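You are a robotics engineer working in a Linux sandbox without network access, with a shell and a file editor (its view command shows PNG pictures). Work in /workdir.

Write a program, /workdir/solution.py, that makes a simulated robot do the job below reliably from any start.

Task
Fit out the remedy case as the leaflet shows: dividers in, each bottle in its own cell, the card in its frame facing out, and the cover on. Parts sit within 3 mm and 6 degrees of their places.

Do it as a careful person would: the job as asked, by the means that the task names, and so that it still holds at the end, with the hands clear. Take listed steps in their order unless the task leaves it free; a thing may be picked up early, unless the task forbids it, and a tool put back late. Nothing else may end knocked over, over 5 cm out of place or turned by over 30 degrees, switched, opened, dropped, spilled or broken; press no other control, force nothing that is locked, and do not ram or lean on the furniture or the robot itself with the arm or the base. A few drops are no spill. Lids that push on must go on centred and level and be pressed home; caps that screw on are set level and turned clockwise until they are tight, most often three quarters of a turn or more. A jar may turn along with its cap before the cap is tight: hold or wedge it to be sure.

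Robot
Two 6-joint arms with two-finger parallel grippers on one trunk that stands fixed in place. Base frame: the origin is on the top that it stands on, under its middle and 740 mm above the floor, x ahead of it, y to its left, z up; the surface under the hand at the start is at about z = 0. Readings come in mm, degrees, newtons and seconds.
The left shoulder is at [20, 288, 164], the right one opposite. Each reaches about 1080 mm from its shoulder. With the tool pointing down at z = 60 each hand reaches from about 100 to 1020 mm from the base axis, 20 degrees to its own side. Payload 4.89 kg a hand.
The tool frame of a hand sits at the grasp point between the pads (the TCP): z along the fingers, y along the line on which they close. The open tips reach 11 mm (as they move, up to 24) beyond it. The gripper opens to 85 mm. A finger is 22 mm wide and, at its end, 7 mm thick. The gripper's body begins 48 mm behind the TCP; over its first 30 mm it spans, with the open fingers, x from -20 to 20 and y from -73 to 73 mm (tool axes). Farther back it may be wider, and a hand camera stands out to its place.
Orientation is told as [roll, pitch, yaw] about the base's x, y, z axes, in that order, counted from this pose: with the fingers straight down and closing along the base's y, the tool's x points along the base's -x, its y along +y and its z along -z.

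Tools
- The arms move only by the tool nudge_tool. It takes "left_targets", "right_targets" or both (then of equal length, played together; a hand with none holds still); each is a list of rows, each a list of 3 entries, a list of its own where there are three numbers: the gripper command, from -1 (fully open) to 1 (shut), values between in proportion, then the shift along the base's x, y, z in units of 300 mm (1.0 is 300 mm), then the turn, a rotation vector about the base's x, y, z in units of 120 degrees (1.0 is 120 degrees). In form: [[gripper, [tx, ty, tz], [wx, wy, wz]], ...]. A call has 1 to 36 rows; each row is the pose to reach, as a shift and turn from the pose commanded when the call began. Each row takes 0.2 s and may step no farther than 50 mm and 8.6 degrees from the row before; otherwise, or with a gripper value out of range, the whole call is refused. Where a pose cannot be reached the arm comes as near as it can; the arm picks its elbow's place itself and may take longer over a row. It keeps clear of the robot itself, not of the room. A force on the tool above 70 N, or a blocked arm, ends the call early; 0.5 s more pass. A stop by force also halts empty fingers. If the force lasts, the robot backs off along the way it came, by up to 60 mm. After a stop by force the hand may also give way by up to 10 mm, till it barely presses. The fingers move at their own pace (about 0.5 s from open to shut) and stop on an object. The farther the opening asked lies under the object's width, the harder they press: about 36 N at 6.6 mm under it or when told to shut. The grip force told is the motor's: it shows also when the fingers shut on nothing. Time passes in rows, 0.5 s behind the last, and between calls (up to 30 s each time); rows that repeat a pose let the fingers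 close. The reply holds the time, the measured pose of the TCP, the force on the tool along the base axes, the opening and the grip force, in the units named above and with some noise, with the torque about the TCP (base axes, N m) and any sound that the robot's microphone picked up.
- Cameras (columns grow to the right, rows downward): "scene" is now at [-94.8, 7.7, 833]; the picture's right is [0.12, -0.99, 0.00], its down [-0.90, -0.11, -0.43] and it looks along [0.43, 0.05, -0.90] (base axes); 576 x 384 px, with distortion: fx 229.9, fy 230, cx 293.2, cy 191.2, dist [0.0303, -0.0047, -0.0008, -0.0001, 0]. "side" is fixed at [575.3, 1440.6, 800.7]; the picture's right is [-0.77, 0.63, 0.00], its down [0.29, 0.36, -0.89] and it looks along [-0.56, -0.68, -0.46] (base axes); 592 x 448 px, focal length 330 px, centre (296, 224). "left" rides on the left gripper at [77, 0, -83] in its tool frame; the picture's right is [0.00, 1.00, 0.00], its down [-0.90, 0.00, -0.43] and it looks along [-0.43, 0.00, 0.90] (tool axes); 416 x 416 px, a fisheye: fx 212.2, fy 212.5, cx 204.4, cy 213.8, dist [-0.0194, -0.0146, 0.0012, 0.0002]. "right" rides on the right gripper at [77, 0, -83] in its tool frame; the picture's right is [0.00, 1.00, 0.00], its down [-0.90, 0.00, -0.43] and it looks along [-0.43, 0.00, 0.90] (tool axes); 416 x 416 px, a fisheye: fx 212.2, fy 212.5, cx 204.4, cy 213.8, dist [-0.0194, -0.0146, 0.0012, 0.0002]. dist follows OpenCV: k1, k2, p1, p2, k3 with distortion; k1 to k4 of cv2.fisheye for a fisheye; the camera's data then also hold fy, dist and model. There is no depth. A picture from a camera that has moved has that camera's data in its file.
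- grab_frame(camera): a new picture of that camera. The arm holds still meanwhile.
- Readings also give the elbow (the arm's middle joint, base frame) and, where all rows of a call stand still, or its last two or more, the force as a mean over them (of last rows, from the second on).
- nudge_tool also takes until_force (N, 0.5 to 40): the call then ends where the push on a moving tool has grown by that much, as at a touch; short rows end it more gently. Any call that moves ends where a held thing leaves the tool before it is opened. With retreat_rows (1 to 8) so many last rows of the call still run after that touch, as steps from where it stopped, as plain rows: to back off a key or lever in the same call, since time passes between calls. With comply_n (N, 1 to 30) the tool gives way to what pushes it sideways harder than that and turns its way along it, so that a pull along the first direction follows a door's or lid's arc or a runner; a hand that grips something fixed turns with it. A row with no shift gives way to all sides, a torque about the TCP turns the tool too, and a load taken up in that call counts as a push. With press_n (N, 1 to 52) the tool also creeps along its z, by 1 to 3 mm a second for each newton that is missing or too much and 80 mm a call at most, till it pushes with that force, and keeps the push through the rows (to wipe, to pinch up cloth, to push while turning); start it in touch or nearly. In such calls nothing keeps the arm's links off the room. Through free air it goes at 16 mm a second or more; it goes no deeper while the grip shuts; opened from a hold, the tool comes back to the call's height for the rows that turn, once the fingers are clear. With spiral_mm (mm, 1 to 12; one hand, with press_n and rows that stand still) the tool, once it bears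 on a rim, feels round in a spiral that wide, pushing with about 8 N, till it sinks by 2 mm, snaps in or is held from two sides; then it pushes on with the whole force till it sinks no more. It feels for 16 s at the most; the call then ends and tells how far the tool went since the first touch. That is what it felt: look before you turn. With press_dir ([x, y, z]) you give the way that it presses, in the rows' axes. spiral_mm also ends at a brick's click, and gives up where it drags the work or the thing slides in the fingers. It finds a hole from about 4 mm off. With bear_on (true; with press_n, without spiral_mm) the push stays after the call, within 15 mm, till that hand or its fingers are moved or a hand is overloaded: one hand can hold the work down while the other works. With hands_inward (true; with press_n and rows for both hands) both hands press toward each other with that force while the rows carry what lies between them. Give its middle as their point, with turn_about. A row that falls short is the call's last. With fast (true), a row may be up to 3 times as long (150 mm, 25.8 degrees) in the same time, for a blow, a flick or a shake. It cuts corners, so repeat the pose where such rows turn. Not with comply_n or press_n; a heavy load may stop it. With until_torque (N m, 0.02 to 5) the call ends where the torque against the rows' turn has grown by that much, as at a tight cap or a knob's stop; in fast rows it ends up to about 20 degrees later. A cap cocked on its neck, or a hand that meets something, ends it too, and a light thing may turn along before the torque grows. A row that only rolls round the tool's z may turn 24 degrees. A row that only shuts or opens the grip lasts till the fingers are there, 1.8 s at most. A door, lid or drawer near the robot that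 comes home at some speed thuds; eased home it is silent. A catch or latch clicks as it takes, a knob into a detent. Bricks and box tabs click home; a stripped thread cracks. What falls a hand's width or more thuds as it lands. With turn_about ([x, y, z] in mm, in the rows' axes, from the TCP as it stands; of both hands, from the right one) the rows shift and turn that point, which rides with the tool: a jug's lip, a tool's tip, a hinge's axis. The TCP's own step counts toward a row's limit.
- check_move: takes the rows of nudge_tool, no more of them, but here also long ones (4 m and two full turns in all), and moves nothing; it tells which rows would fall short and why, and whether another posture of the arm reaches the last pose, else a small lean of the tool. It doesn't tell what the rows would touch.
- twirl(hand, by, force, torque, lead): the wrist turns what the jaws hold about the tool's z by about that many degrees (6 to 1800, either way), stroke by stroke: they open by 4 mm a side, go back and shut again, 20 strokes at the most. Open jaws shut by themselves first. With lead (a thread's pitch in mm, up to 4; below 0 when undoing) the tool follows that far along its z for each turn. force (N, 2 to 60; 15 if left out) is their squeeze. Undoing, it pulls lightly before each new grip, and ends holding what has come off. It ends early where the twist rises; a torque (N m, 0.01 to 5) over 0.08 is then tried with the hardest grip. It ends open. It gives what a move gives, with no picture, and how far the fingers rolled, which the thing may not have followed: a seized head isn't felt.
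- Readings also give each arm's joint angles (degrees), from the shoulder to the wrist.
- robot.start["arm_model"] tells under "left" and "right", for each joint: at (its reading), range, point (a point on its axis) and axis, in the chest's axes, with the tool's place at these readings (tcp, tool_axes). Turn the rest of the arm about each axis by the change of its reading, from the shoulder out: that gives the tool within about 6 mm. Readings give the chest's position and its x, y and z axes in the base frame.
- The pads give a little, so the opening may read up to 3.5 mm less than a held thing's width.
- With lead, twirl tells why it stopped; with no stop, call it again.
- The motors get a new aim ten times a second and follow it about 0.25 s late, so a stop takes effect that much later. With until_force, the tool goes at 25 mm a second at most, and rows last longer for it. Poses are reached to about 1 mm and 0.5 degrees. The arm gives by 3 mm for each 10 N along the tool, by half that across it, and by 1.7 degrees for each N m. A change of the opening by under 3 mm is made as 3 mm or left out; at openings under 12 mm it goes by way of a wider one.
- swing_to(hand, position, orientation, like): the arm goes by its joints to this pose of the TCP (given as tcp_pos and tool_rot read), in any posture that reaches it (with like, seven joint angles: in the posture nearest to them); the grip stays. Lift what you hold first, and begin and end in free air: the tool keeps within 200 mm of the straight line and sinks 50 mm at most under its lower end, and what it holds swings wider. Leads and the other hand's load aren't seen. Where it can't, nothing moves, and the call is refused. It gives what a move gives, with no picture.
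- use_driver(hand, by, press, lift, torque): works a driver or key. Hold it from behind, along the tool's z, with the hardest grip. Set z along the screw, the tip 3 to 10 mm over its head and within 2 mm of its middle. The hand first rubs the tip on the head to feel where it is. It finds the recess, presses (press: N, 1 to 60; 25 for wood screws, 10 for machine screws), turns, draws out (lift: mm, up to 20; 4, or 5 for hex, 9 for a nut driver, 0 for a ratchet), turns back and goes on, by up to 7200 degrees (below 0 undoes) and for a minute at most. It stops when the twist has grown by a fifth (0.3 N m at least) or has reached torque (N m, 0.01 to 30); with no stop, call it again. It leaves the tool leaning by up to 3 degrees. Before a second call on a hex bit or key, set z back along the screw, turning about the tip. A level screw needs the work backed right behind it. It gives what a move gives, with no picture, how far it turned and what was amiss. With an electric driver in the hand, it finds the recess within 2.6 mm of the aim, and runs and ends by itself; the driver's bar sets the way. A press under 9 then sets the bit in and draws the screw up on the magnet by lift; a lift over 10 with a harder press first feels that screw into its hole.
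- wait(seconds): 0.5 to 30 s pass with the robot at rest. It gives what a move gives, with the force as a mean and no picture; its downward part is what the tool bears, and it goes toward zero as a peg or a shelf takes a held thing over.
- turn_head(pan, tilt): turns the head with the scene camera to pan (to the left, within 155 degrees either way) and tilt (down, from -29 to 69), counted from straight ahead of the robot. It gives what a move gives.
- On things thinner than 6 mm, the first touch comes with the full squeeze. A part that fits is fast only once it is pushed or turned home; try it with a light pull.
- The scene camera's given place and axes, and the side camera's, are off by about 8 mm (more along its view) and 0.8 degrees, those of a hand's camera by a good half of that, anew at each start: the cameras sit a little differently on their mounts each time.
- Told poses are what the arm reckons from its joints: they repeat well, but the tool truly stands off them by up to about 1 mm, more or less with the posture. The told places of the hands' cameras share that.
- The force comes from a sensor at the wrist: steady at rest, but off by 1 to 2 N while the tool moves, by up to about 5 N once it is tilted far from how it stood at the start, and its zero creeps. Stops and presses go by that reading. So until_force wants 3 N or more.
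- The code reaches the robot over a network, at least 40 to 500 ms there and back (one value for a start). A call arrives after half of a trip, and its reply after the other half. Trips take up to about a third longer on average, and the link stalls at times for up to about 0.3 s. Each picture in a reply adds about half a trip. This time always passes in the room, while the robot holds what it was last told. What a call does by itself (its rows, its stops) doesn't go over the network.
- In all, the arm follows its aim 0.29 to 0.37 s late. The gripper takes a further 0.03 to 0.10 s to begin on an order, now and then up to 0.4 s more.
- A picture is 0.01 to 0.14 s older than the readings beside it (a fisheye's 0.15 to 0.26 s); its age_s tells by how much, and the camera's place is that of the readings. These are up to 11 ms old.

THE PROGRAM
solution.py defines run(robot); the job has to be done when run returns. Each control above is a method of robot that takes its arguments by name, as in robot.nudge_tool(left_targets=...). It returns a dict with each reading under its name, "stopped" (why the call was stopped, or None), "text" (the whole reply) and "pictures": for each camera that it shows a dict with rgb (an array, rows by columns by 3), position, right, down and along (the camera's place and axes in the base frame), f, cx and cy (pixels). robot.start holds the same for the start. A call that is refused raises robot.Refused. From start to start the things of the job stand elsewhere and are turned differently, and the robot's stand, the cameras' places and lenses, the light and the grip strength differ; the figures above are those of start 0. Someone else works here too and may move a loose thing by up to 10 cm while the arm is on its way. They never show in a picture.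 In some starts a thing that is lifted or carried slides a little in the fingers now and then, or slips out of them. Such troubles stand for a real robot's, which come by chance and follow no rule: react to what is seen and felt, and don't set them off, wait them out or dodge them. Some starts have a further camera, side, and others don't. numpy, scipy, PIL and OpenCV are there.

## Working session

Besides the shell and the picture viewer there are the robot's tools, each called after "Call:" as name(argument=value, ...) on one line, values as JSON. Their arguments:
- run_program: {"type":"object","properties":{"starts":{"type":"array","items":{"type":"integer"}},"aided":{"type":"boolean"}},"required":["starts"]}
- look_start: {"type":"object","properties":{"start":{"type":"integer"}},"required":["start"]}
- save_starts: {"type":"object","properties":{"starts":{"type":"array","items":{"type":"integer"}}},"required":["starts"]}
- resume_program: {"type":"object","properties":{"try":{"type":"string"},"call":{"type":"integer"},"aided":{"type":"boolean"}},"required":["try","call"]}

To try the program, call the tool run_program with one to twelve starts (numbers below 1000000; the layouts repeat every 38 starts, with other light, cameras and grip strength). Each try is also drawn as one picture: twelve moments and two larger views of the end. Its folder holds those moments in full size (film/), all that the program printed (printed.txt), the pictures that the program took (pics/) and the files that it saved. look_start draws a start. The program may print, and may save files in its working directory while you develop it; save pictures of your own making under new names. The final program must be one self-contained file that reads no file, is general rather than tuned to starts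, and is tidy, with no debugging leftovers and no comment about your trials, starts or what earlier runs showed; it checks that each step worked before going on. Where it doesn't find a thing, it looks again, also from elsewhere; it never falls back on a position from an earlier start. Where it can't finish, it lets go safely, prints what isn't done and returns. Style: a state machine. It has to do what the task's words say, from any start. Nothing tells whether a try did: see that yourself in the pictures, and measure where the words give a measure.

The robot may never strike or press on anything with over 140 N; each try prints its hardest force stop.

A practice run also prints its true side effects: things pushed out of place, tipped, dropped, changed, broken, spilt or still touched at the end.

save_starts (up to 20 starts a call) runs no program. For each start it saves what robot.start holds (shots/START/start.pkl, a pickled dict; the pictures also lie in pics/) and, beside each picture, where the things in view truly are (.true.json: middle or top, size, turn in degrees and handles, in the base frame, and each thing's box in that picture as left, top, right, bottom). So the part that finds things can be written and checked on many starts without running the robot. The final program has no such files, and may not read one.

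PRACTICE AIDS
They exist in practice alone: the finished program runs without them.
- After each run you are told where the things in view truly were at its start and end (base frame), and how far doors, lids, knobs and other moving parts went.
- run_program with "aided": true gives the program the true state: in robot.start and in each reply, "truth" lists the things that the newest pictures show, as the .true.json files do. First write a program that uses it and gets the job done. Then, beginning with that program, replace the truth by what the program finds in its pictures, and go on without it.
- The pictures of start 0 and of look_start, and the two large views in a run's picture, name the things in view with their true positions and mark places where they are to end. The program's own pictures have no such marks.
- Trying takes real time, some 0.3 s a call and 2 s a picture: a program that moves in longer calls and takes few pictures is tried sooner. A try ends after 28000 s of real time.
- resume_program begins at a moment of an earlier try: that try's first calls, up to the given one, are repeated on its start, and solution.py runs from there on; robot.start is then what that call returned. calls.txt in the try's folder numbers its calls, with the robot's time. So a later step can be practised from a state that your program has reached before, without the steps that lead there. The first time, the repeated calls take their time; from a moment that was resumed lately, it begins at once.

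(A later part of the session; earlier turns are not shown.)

View /workdir/v/rk.png

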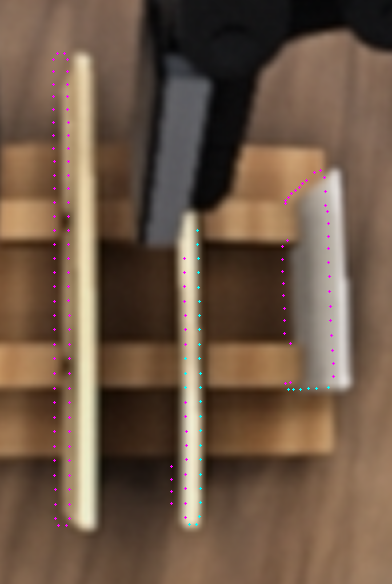

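```bash
cd /workdir; wc -l src/*; cat src/a_head.py src/b_parts.py src/c_gripper.py
```

```text
  192 src/a_head.py
  134 src/b_parts.py
   36 src/c_gripper.py
  358 src/d_vision.py
  128 src/e_arm.py
  134 src/f_scene.py
  453 src/g_job.py
 1435 total
"""Fits out the remedy case: dividers, bottles, card and cover.

All seeing is done with the two hand cameras, by fitting models of the parts to the pictures.
Lengths are in mm, angles in degrees, poses are 4 x 4 matrices in the base frame.
"""
import copy
import heapq
import itertools
from dataclasses import dataclass
from enum import Enum, auto
from functools import cache, cached_property

import cv2
import numpy as np
from numpy.linalg import inv, norm
from scipy import ndimage
from scipy.optimize import least_squares, linear_sum_assignment
from scipy.spatial.transform import Rotation


# ---------------------------------------------------------------- geometry

def frame(x=0.0, y=0.0, z=0.0, yaw=0.0, pitch=0.0, roll=0.0):
    pose = np.eye(4)
    pose[:3, :3] = Rotation.from_euler("xyz", [roll, pitch, yaw], degrees=True).as_matrix()
    pose[:3, 3] = x, y, z
    return pose


def small_move(step):
    """The pose of a shift (first three numbers) and a rotation vector (last three)."""
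    pose = np.eye(4)
    pose[:3, :3] = Rotation.from_rotvec(np.radians(step[3:6])).as_matrix()
    pose[:3, 3] = step[:3]
    return pose


def shifted(pose, shift):
    moved = pose.copy()
    moved[:3, 3] += shift
    return moved


def raised(pose, height):
    return shifted(pose, [0, 0, height])


def apply(pose, points):
    return np.asarray(points, float) @ pose[:3, :3].T + pose[:3, 3]


def turn_between(start, end):
    return Rotation.from_matrix(end[:3, :3] @ start[:3, :3].T).as_rotvec(degrees=True)


def gap_between(start, end):
    return norm(end[:3, 3] - start[:3, 3])


def blend(start, end, share):
    pose = shifted(start, share * (end[:3, 3] - start[:3, 3]))
    pose[:3, :3] = Rotation.from_rotvec(np.radians(share * turn_between(start, end))).as_matrix() @ start[:3, :3]
    return pose


def yaw_of(pose):
    """Heading of a pose, taken from its y axis so that a pitch does not affect it."""
    return np.degrees(np.arctan2(-pose[0, 1], pose[1, 1]))


def tilt_of(pose):
    return np.degrees(np.arccos(np.clip(pose[2, 2], -1, 1)))


def wrap(angle):
    return (angle + 180) % 360 - 180


def unit(vectors):
    return vectors / (norm(vectors, axis=-1, keepdims=True) + 1e-12)


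class Solid:
    """A thing made of boxes: (x0, x1, y0, y1, z0, z1, tone of the top, tone of the sides).

    The tones tell how bright it looks in the picture layer that it is seen by.
    """

    def __init__(self, boxes, layer="pale", background=2.5):
        table = np.array([(*box, 0, 0)[:8] for box in boxes], float)
        self.low = np.minimum(table[:, 0:6:2], table[:, 1:6:2])
        self.high = np.maximum(table[:, 0:6:2], table[:, 1:6:2])
        self.tones, self.layer, self.background = table[:, 6:], layer, background

    def cast(self, origin, rays):
        """For each ray, the multiple of it at which it meets the solid, and the tone there."""
        with np.errstate(divide="ignore", invalid="ignore"):
            first = (self.low - origin).T[:, None] / rays.T[..., None]
            second = (self.high - origin).T[:, None] / rays.T[..., None]
        entries = np.minimum(first, second)
        enter, leave = entries.max(0), np.maximum(first, second).min(0)
        enter = np.where((enter <= leave) & (enter > 0), enter, np.inf)
        rows, box = np.arange(len(rays)), enter.argmin(1)
        reach, on_side = enter[rows, box], entries[:, rows, box].argmax(0) != 2
        return reach, np.where(np.isfinite(reach), self.tones[box, on_side.astype(int)], self.background)

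    def distance(self, points):
        """How far the nearest of the points is from the solid; below zero if it is inside."""
        beyond = np.maximum(self.low.T[:, None] - points.T[..., None], points.T[..., None] - self.high.T[:, None])
        return (norm(np.maximum(beyond, 0), axis=0) + np.minimum(beyond.max(0), 0)).min(initial=np.inf)

    @cached_property
    def edges(self):
        points, directions = [], []
        for low, high, axis in ((low, high, axis) for low, high in zip(self.low, self.high) for axis in range(3)):
            length = high[axis] - low[axis]
            count = max(2 if length > 3 else 1, round(length / 4))
            others = [other for other in range(3) if other != axis]
            for corner in itertools.product(*[(low[other], high[other]) for other in others]):
                line = np.empty((count, 3))
                line[:, axis], line[:, others] = low[axis] + (np.arange(count) + 0.5) * length / count, corner
                points.append(line)
                directions.append(np.tile(np.eye(3)[axis], (count, 1)))
        return np.concatenate(points), np.concatenate(directions)

    def outline(self, origin):
        """Points along the edges, and the edges' directions."""
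        return self.edges


class Lathe:
    """A thing made of cylinders round its z axis: (radius, z0, z1, tone)."""

    def __init__(self, cylinders, layer=None):
        self.radii, self.bottoms, self.tops, self.tones = np.array([(*row, 0)[:4] for row in cylinders], float).T
        self.layer = layer

    def cast(self, origin, rays):
        flat = np.maximum((rays[:, :2] ** 2).sum(1), 1e-12)[:, None]
        nearest = -(rays[:, :2] @ origin[:2])[:, None] / flat
        with np.errstate(divide="ignore", invalid="ignore"):
            half = np.sqrt(nearest ** 2 - (origin[:2] @ origin[:2] - self.radii ** 2) / flat)
            first, second = (self.bottoms - origin[2]) / rays[:, 2:], (self.tops - origin[2]) / rays[:, 2:]
        enter = np.maximum(nearest - half, np.minimum(first, second))
        leave = np.minimum(nearest + half, np.maximum(first, second))
        enter = np.where((enter <= leave) & (enter > 0), enter, np.inf)
        reach = enter.min(1)
        return reach, np.where(np.isfinite(reach), self.tones[enter.argmin(1)], 0.0)

    def distance(self, points):
        aside = norm(points[:, :2], axis=1)[:, None] - self.radii
        along = np.maximum(self.bottoms - points[:, 2:], points[:, 2:] - self.tops)
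        outside = np.hypot(np.maximum(aside, 0), np.maximum(along, 0))
        return (outside + np.minimum(np.maximum(aside, along), 0)).min(initial=np.inf)

    @cached_property
    def edges(self):
        points, directions = [], []
        for radius, bottom, top in zip(self.radii, self.bottoms, self.tops):
            angles = np.linspace(0, 2 * np.pi, 4 * round(radius * 0.6), endpoint=False)
            ring = np.c_[np.cos(angles), np.sin(angles), 0 * angles]
            points += [ring * radius + [0, 0, z] for z in (bottom, top)]
            directions += [np.cross([0, 0, 1], ring)] * 2
        return np.concatenate(points), np.concatenate(directions)

    def outline(self, origin):
        """Points along the rims and along the sides as seen from origin, and their directions."""
        points, directions = [self.edges[0]], [self.edges[1]]
        bearing, distance = np.arctan2(origin[1], origin[0]), norm(origin[:2])
        for radius, bottom, top in zip(self.radii, self.bottoms, self.tops):
            heights = np.arange(bottom + 1.5, top, 3.0)
            for angle in bearing + np.arccos(min(radius / (distance + 1e-9), 1)) * np.array([-1, 1]):
                points.append(np.outer(heights, [0, 0, 1]) + radius * np.array([np.cos(angle), np.sin(angle), 0]))
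                directions.append(np.tile([0.0, 0, 1], (len(heights), 1)))
        return np.concatenate(points), np.concatenate(directions)


def clearance(body, pose, obstacles, enough=30.0):
    """The smallest gap between a body and the obstacles (body, pose), counted up to `enough`."""
    own = apply(pose, body.edges[0])
    gap = enough
    for other, other_pose in obstacles:
        theirs = apply(other_pose, other.edges[0])
        low, high = np.maximum(own.min(0), theirs.min(0)) - gap, np.minimum(own.max(0), theirs.max(0)) + gap
        if (low < high).all():
            near_own, near_theirs = (points[((points > low) & (points < high)).all(1)] for points in (own, theirs))
            gap = min(gap, other.distance(apply(inv(other_pose), near_own)), body.distance(apply(inv(pose), near_theirs)))
        if gap < 0:
            break
    return gap


# ---------------------------------------------------------------- the parts

PALE, WALNUT, BRASS, SHADOW = (5.0, 4.0), (2.0, 1.0), (4.5, 3.5), (0.5, 0.5)
FLOOR_Z, WALL_Z, LINER_Z = 8.0, 40.0, 48.0
LONG_SLOTS, SHORT_SLOTS = (22.0, -22.0), (0.0, 44.0, -44.0)
LONG, SHORT, DIVIDER_HEIGHT = 179.0, 135.0, 32.0
CARD_WIDTH, CARD_HEIGHT = 60.0, 42.0
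FRAME_Y, FRAME_FLOOR_Z, FRAME_TOP_Z = -78.4, 14.0, 36.0
COVER_HEIGHT, KNOB_TOP = 80.0, 104.0
RACK_Z, RACK_PITCH = 6.0, 36.0

DARK, BULB, WHITE, LABEL, COLLAR = 0.0, 0.2, 0.5, 4.0, 5.0
PROFILES = {
    "dropper": [(16.7, 3.5, 44, LABEL), (16.7, 44, 50, DARK), (12, 50, 60, DARK), (11.6, 60, 74.5, COLLAR),
                (5.5, 74.5, 103, BULB)],
    "spray": [(15.7, 3.5, 50.5, LABEL), (15.7, 50.5, 55, DARK), (11, 55, 62, DARK), (11.1, 62, 75, COLLAR),
              (8, 75, 93, WHITE)],
    "pill": [(17.1, 3.5, 43, LABEL), (17.1, 43, 47, DARK), (12, 47, 54, DARK), (13.1, 54, 69, COLLAR)],
}
# The leaflet's rows from the back to the front, each from left to right.
ROWS = [("dropper", ("red", "yellow", "blue", "green")),
        ("spray", ("green", "yellow", "red", "blue")),
        ("pill", ("blue", "green", "yellow", "red"))]
COLOURS = ROWS[0][1]


def between_slots(end, slots, width):
    """The stretches from -end to end that remain when slots of that width are cut out."""
    cuts = [-end] + [slot + side * width / 2 for slot in sorted(slots) for side in (-1, 1)] + [end]
    return list(zip(cuts[::2], cuts[1::2]))


def moved_boxes(boxes, place):
    """The boxes at a place that is turned by a multiple of 90 degrees."""
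    return [(*apply(place, np.reshape(box[:6], (3, 2)).T).T.round(6).ravel(), *box[6:]) for box in boxes]


def case_boxes():
    """The case: x to the right and y to the back as seen from its card frame, z up from the table."""
    boxes = [(-96, 96, -74, 74, 0, FLOOR_Z, 1.5, 1.0), (-34, 34, -74, -77, 11, FRAME_TOP_Z, *BRASS),
             (-34, 34, -74, -82, 11, FRAME_FLOOR_Z, *BRASS)]
    for side in (-1, 1):
        boxes += [(-96, 96, side * 68, side * 74, 0, WALL_Z, *WALNUT),
                  (side * 90, side * 96, -74, 74, 0, WALL_Z, *WALNUT),
                  (side * 31, side * 34, -74, -82, 11, FRAME_TOP_Z, *BRASS),
                  (side * 26, side * 34, -80, -82, 11, FRAME_TOP_Z, *BRASS),
                  (-89, 89, side * 64.1, side * 68, FLOOR_Z, WALL_Z - 0.5, *SHADOW),
                  (side * 86.1, side * 90, -67, 67, FLOOR_Z, WALL_Z - 0.5, *SHADOW)]
        for z0, z1, width, trim in ((FLOOR_Z, WALL_Z, 4.6, 0.0), (WALL_Z, LINER_Z, 5.4, 0.5)):
            boxes += [(x0, x1, side * 64, side * (68 - trim), z0, z1, *PALE)
                      for x0, x1 in between_slots(90 - trim, SHORT_SLOTS, width)]
            boxes += [(side * 86, side * (90 - trim), y0, y1, z0, z1, *PALE)
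                      for y0, y1 in between_slots(68 - trim, LONG_SLOTS, width)]
    return boxes


def divider_boxes(length):
    """A divider: x along it, z up from its lower edge."""
    middle, tones = DIVIDER_HEIGHT / 2, (5.5, 4.0)
    if length == LONG:
        return [(-length / 2, length / 2, -2, 2, 0, middle, 3.5, 4.0)] + [
            (x0, x1, -2, 2, middle, DIVIDER_HEIGHT, *tones) for x0, x1 in between_slots(length / 2, SHORT_SLOTS, 5.4)]
    return [(-length / 2, length / 2, -2, 2, middle, DIVIDER_HEIGHT, *tones)] + [
        (x0, x1, -2, 2, 0, middle, *tones) for x0, x1 in between_slots(length / 2, LONG_SLOTS, 4.6)]


CASE_BODY = Solid([(-96, 96, -74, 74, 0, FLOOR_Z), (-34, 34, -74, -82, 0, FRAME_TOP_Z)] + [
    box for side in (-1, 1) for box in (
        (-96, 96, side * 64, side * 74, 0, WALL_Z), (side * 86, side * 96, -74, 74, 0, WALL_Z),
        (-90, 90, side * 64, side * 68, 0, LINER_Z), (side * 86, side * 90, -68, 68, 0, LINER_Z))])
# The rack: y runs from the card to the long dividers.
RACK_BOXES = [(-50, 50, -120, 84, 0, RACK_Z, 2.6, 2.0), (16, 28, -120, 84, RACK_Z, 16, 3.0, 2.0),
              (-16, -28, -120, 84, RACK_Z, 16, 3.0, 2.0)]
RACK_BODY = Solid(RACK_BOXES)
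# The leaflet's board: its foot lies along y at the origin, and it leans toward +x.
LEAFLET_LEAN, LEAFLET_WIDTH = 28.0, 426.0
LEAFLET_BODY = Solid([(0, 40, -LEAFLET_WIDTH / 2 - 8, LEAFLET_WIDTH / 2 + 8, 0, 380)])

ANY_YAW = tuple(range(0, 360, 15))


@dataclass(eq=False)
class Part:
    name: str
    kind: str
    looks: list                 # models by which it is seen
    body: object                # model by which it is kept clear of
    home: np.ndarray            # its place in the case's frame
    tips_z: float               # how high above its foot the finger tips take it
    width: float                # its width there
    grip_yaws: tuple            # from where it can be taken
    home_yaws: tuple            # how it may be turned at its place
    boxes: list = None
    in_rack: np.ndarray = None  # its place in the rack's frame
    pose: np.ndarray = None
    fitted: bool = False
    tries: int = 0

    @property
    def is_bottle(self):
        return self.kind in PROFILES

    @property
    def colour(self):
        return self.looks[0].layer


def make_parts():
    """The parts in the leaflet's order."""
    parts = []
    homes = [frame(0, y, FLOOR_Z) for y in LONG_SLOTS] + [frame(x, 0, FLOOR_Z, 90) for x in SHORT_SLOTS]
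    for index, home in enumerate(homes):
        boxes = divider_boxes(LONG if index < 2 else SHORT)
        name = f"long divider {index + 1}" if index < 2 else f"short divider {index - 1}"
        parts.append(Part(name, "divider", [Solid(boxes)], Solid(boxes), home, 11, 4, (0, 180), (0, 180),
                          boxes, frame(0, RACK_PITCH * (2 - index), RACK_Z)))
    for row, (kind, colours) in enumerate(ROWS):
        radius, collar_z = next(cylinder[:2] for cylinder in PROFILES[kind] if cylinder[3] == COLLAR)
        for column, colour in enumerate(colours):
            body = Lathe(PROFILES[kind], colour)
            home = frame(44 * column - 66, 44 - 44 * row, FLOOR_Z)
            parts.append(Part(f"{colour} {kind} bottle", kind, [body], body, home, collar_z - 2, 2 * radius, ANY_YAW, ANY_YAW))
    # The card has its print toward -y.
    boxes = [(-CARD_WIDTH / 2, CARD_WIDTH / 2, -1, 1, 0, CARD_HEIGHT, 5.5, 5.0)]
    parts.append(Part("card", "card", [Solid(boxes)], Solid(boxes), frame(0, FRAME_Y, FRAME_FLOOR_Z), 25, 2,
                      (0, 180), (0,), boxes, frame(0, -3 * RACK_PITCH, RACK_Z)))
    box = (-96, 96, -74, 74, 0, COVER_HEIGHT)
    looks = [Solid([(*box, 2.5, 0.5)]), Solid([(*box, 3.0, 3.0)], "walnut", 0.0),
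             Lathe([(12.5, KNOB_TOP - 3, KNOB_TOP, COLLAR)], "yellow")]
    parts.append(Part("cover", "cover", looks, Solid([box, (-12, 12, -12, 12, 0, KNOB_TOP)]), frame(0, 0, WALL_Z),
                      83, 25, tuple(range(0, 360, 30)), (0, 180)))
    return parts


# ---------------------------------------------------------------- the gripper

# A hand's pose is that of its TCP with z up along the wrist, x away from the camera and y along
# the line on which the fingers close; with no yaw, pitch or roll the fingers point straight down.
CAMERA_PLACE = np.array([-77.0, 0.0, 82.6])
WRIST_HEIGHT = 242.0
FULLY_OPEN = 85.0


def tip_depth(opening):
    """How far the finger tips reach beyond the TCP."""
    return float(np.interp(opening, [0, 20, 42, 64, 85], [24, 24, 22, 18, 11]))


def finger_boxes(opening):
    half, tip = opening / 2, -tip_depth(opening)
    boxes = [(-20, 20, -42, 42, 54, 90)]
    for side in (-1, 1):
        boxes += [(-11, 11, side * half, side * (half + 6.5), tip, tip + 10),
                  (-11, 11, side * half, side * (half + 11.5), tip + 10, tip + 42),
                  (-20, 20, side * (half + 4), side * (half + 31), tip + 42, tip + 66),
                  (-20, 20, side * min(half + 4, 14), side * (61 + half / 3), tip + 66, 85)]
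    return boxes


@cache
def hand_body(opening):
    """The fingers with the camera and the wrist."""
    return Solid(finger_boxes(opening) + [(-98, -20, -22, 22, 66, 125), (-42, 42, -42, 42, 85, 280)])


def finger_screen(opening):
    """What the fingers hide from the camera."""
    return Solid(finger_boxes(opening + 3))
```

```bash
cd /workdir; cat src/e_arm.py src/f_scene.py
```

```text
# ---------------------------------------------------------------- the arms

WRIST_OFFSET, LEAST_REACH, MOST_REACH, MOST_TWIST = 134.0, 226.0, 860.0, 166.0
ROW_SHIFT, ROW_TURN, CALL_ROWS = 45.0, 8.0, 36
# The shoulder swings round the arm's base low enough to catch a bottle; x points from the base to it.
SHOULDER_BODY = Solid([(108, 168, -45, 45, 80, 90), (96, 180, -62, 62, 90, 105), (40, 200, -75, 75, 105, 230)])


def subdivide(poses, shift, turn=ROW_TURN):
    """The poses after the first, with more in between so that no step is longer than given."""
    steps = []
    for start, end in zip(poses, poses[1:]):
        count = int(np.ceil(max(gap_between(start, end) / shift, norm(turn_between(start, end)) / turn, 0.1)))
        steps += [blend(start, end, (index + 1) / count) for index in range(count)]
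    return steps


class Arm:
    def __init__(self, robot, name):
        self.robot, self.name, self.side = robot, name, 1 if name == "left" else -1
        shoulder = robot.start["arm_model"][name]["point"][0]
        self.base = (robot.start["chest position"] + np.array(shoulder) @ robot.start["chest axes"])[:2]
        self.read(robot.start)
        self.aim = self.pose          # the pose that it was last told to take
        self.opening = FULLY_OPEN     # the opening that it was last told to take
        self.mount, self.camera_offsets, self.table_colour = np.eye(4), [], None

    def read(self, reply):
        roll, pitch, yaw = reply[f"{self.name}_tool_rot"]
        self.pose = frame(*reply[f"{self.name}_tcp_pos"], yaw, pitch, roll)
        self.force = np.array(reply.get(f"{self.name}_mean force", reply[f"{self.name}_contact_force"]))
        self.torque = np.array(reply[f"{self.name}_wrist_torque"])
        self.width = reply[f"{self.name}_grip_width"]

    def posture(self, pose):
        """The wrist's distance from the arm's base, the arm's heading and the last joint's twist."""
        wrist = apply(pose, [0, 0, WRIST_HEIGHT])[:2] - self.base
        radius = norm(wrist)
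        heading = np.degrees(np.arctan2(wrist[1], wrist[0]) + self.side * np.arcsin(min(WRIST_OFFSET / radius, 1)))
        return radius, heading, wrap(yaw_of(pose) - heading)

    def reaches(self, pose):
        radius, _, twist = self.posture(pose)
        return LEAST_REACH < radius < MOST_REACH and abs(twist) < MOST_TWIST - tilt_of(pose) / 3

    def shoulder(self, pose):
        return frame(*self.base, 0, self.posture(pose)[1] - self.side * 90)

    def parked(self, heading):
        """A pose with the hand high up and the arm swung outward by the heading."""
        return frame(*self.base, 600, self.side * heading) @ frame(390, -self.side * WRIST_OFFSET)

    def arc(self, start, end, bulge):
        """A way round the arm's base that keeps the last joint in its range; it bulges along x."""
        def coordinates(pose):
            x, y = pose[:2, 3] - self.base
            roll, pitch, _ = Rotation.from_matrix(pose[:3, :3]).as_euler("xyz", degrees=True)
            return np.array([np.hypot(x, y), np.arctan2(y, x), pose[2, 3], sum(self.posture(pose)[1:]), pitch, roll])

        first, last = coordinates(start), coordinates(end)
        count = int(max(gap_between(start, end) / 40, abs(last[3] - first[3]) / 7.5)) + 1
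        poses = []
        for share in np.arange(1, count) / count:
            radius, bearing, *rest = first + share * (last - first)
            x, y = self.base + radius * np.array([np.cos(bearing), np.sin(bearing)])
            poses.append(frame(x + bulge * np.sin(np.pi * share), y, *rest))
        return poses + [end]

    def turns_to(self, poses):
        """The turns from the aim to these poses, counting on beyond a half turn."""
        turns = [np.zeros(3)]
        for pose in poses:
            turn = turn_between(self.aim, pose)
            turns.append(min(turn, turn - 360 * unit(turn), key=lambda option: norm(option - turns[-1])))
        return np.array(turns[1:])

    def targets(self, poses):
        grip = 1 - 2 * self.opening / FULLY_OPEN
        return {f"{self.name}_targets": [[grip, ((pose[:3, 3] - self.aim[:3, 3]) / 300).tolist(), (turn / 120).tolist()]
                                         for pose, turn in zip(poses, self.turns_to(poses))]}

    def can_follow(self, poses):
        """Asks the robot whether it can take these poses in turn without meeting itself."""
        sparse = poses[::-1][::len(poses) // CALL_ROWS + 1][::-1]
        try:
            return f"{self.name} hand would fall short" not in self.robot.check_move(**self.targets(sparse))
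        except self.robot.Refused:
            return False

    def follow(self, poses, step=ROW_SHIFT, settle=1, **options):
        """Leads the hand through the poses. False if it was stopped or fell short."""
        rows = subdivide([self.aim, *poses], step) + [poses[-1]] * settle
        while rows:
            too_long = norm(np.diff(self.turns_to(rows[:CALL_ROWS]), axis=0), axis=1) > ROW_TURN + 0.5
            count = np.argmax(np.r_[too_long, True]) + 1
            batch, rows = rows[:count], rows[count:]
            reply = self.robot.nudge_tool(**self.targets(batch), **options)
            self.read(reply)
            miss = max(gap_between(self.pose, batch[-1]), 2 * norm(turn_between(self.pose, batch[-1])))
            if reply["stopped"] or miss > 5:
                self.aim = self.pose
                return False
            self.aim = batch[-1]
        if not options:
            self.aim = blend(self.aim, self.pose, 0.3 if miss < 1.2 else 1.0)
        return True

    def set_opening(self, opening):
        self.opening = float(np.clip(opening, 0, FULLY_OPEN))
        self.read(self.robot.nudge_tool(**self.targets([self.aim] * 3)))

    def snap(self):
        """A picture, with the camera's pose as told and the fingers that stand in it."""
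        reply = self.robot.grab_frame(camera=self.name)
        picture = reply["pictures"][self.name]
        camera = frame(*picture["position"])
        camera[:3, :3] = Rotation.from_matrix(np.array([picture[axis] for axis in ("right", "down", "along")]).T).as_matrix()
        self.camera_offsets.append(camera[:3, 3] - apply(self.pose, CAMERA_PLACE))
        return picture, shifted(camera, -np.mean(self.camera_offsets, 0)), [(finger_screen(self.width), self.pose)]

    def view(self, shot):
        picture, camera, screens = shot
        return View(picture, camera @ self.mount, screens, self.table_colour)

    def look(self):
        return self.view(self.snap())


# ---------------------------------------------------------------- what stands where

ROBOT_BODY = [(Lathe([(48, 0, 135)]), frame()), (Lathe([(26, 0, 760)]), frame(-5, 0, 100, pitch=-7)),
              (Lathe([(80, 0, 240)]), frame(60, 420)), (Lathe([(80, 0, 240)]), frame(60, -420))]


def level(pose, z):
    return frame(*pose[:2, 3], z, yaw_of(pose))


def covers(pose, place, half_x, half_y):
    """Whether a place lies over the rectangle round a pose."""
    return pose is not None and (abs(apply(inv(pose), place)[:2]) < (half_x, half_y)).all()


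class Scene:
    """The poses of all things as last seen; None for those whose place isn't known."""

    def __init__(self):
        self.parts = make_parts()
        self.card, self.cover = self.parts[-2:]
        self.case = self.rack = self.leaflet = None

    def obstacles(self, but=None):
        things = [(CASE_BODY, self.case), (RACK_BODY, self.rack), (LEAFLET_BODY, self.leaflet)]
        things += [(part.body, part.pose) for part in self.parts if part is not but]
        return ROBOT_BODY + [(body, pose) for body, pose in things if pose is not None]

    def screened(self, view, hidden):
        """The view, knowing of the things that may stand in front of the hidden parts."""
        return view.behind([(part.body, part.pose) for part in self.parts if part.pose is not None
                            and part not in hidden and norm(part.pose[:2, 3] - view.origin[:2]) < 330])

    def is_free(self, place):
        """Whether a loose part could stand there on the table."""
        at_leaflet = self.leaflet is not None and covers(frame(*self.leaflet[:3, 3]) @ frame(200), place, 205, LEAFLET_WIDTH / 2)
        return (on_work_area(place) and norm(place[:2]) > 55 and not at_leaflet
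                and not covers(self.case, place, 104, 82))

    def move_case(self, pose):
        if self.case is not None:
            for part in self.parts:
                if part.fitted:
                    part.pose = pose @ inv(self.case) @ part.pose
        self.case = pose

    def fit_case(self, views, guesses, **options):
        dividers = [part for part in self.parts if part.fitted and part.kind == "divider"]
        model = Solid(case_boxes() + [box for part in dividers for box in moved_boxes(part.boxes, part.home)])
        views = [self.screened(view, dividers) for view in views]
        return best_fit(views, [model], guesses, **options)

    def see_case(self, views):
        """Measures the case again, and looks for it if it has been moved."""
        fit = self.fit_case(views, [self.case], searches=(5, 2, 2))
        if fit.quality < 0.6:
            guesses = [guess if abs(wrap(yaw_of(guess) - yaw_of(self.case))) < 90 else guess @ frame(yaw=180)
                       for guess in guess_case(views)]
            fit = self.fit_case(views, guesses)
        if fit.quality >= 0.6:
            self.move_case(fit.pose)
        return fit.quality >= 0.6

    def see_rack(self, views):
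        """Measures the rack by the parts that stand in it, and looks for it if it has been moved."""
        racked = [part for part in self.parts if part.in_rack is not None]
        model = Solid(RACK_BOXES + [box for part in racked for box in moved_boxes(part.boxes, part.in_rack)])
        views = [self.screened(view, racked) for view in views]
        fit = best_fit(views, [model], [self.rack] if self.rack is not None else [])
        if fit.quality < 0.55:
            bars = [(part.body.low.min(), part.body.high[:, 0].max(), *[part.in_rack[1, 3]] * 2) for part in racked]
            guesses = guess_by_bars(views, bars, RACK_Z + DIVIDER_HEIGHT, 6)
            fit = best_fit(views, [model], [guess for guess in guesses if self.is_free(guess[:3, 3])])
        if fit.quality >= 0.55:
            self.rack = fit.pose
            for part in racked:
                part.pose = self.rack @ part.in_rack
        return fit.quality >= 0.55

    def see_cover(self, views):
        views = [self.screened(view, [self.cover]) for view in views]
        fit = find_cover(views, self.cover, self.is_free)
        self.cover.pose = fit.pose if fit.quality > 0.3 else None
        return self.cover.pose is not None

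    def see_bottles(self, views):
        """Forgets the loose bottles that have left their places, and looks for all that are missing."""
        loose = [part for part in self.parts if part.is_bottle and not part.fitted]
        for part, view in itertools.product(loose, views):
            if part.pose is not None and norm(part.pose[:2, 3] - view.origin[:2]) < 200:
                agreement, area, _ = match_bottle(self.screened(view, [part]), part.body, part.pose, 4)
                if area > 150 and agreement < 0.3:
                    part.pose = None
        standing = [part.pose[:2, 3] for part in loose if part.pose is not None]

        def allowed(place):
            return (self.is_free(place) and not covers(self.cover.pose, place, 100, 78)
                    and all(norm(place[:2] - other) > 28 for other in standing))

        for colour in COLOURS:
            missing = [part for part in loose if part.colour == colour and part.pose is None]
            if missing:
                found = spot_bottles(views, colour, [part.kind for part in missing], allowed)
                for part in missing:
                    part.pose = found.get(part.kind)

    def see_bottle(self, view, part):
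        """Measures a bottle from close by, making sure of its kind."""
        view = self.screened(view, [part])
        matches = {kind: slide_bottle(view, Lathe(profile, part.colour), part.pose) for kind, profile in PROFILES.items()}
        kind = max(matches, key=lambda name: matches[name][0])
        agreement, pose = matches[kind]
        if kind != part.kind or agreement < 0.4:
            part.pose = None
        if agreement >= 0.4:
            owner = next(other for other in self.parts if other.kind == kind and other.colour == part.colour)
            if not owner.fitted:
                owner.pose = fit_model([view], owner.looks, pose, (5, 5, 0, 0, 0, 0), (3, 2)).pose
        return part.pose is not None

    def see_part(self, view, part):
        """Measures a part from above before it is taken."""
        if part.is_bottle:
            self.see_bottles([view])
            return part.pose is not None and self.see_bottle(view, part)
        if part is self.cover:
            return self.see_cover([view])
        if part.in_rack is not None and not self.see_rack([view]):
            return False
        fit = fit_model([self.screened(view, [part])], part.looks, part.pose, (3, 1, 0, 0, 0, 1), (3, 2))
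        part.pose = fit.pose
        return fit.quality > 0.4
```

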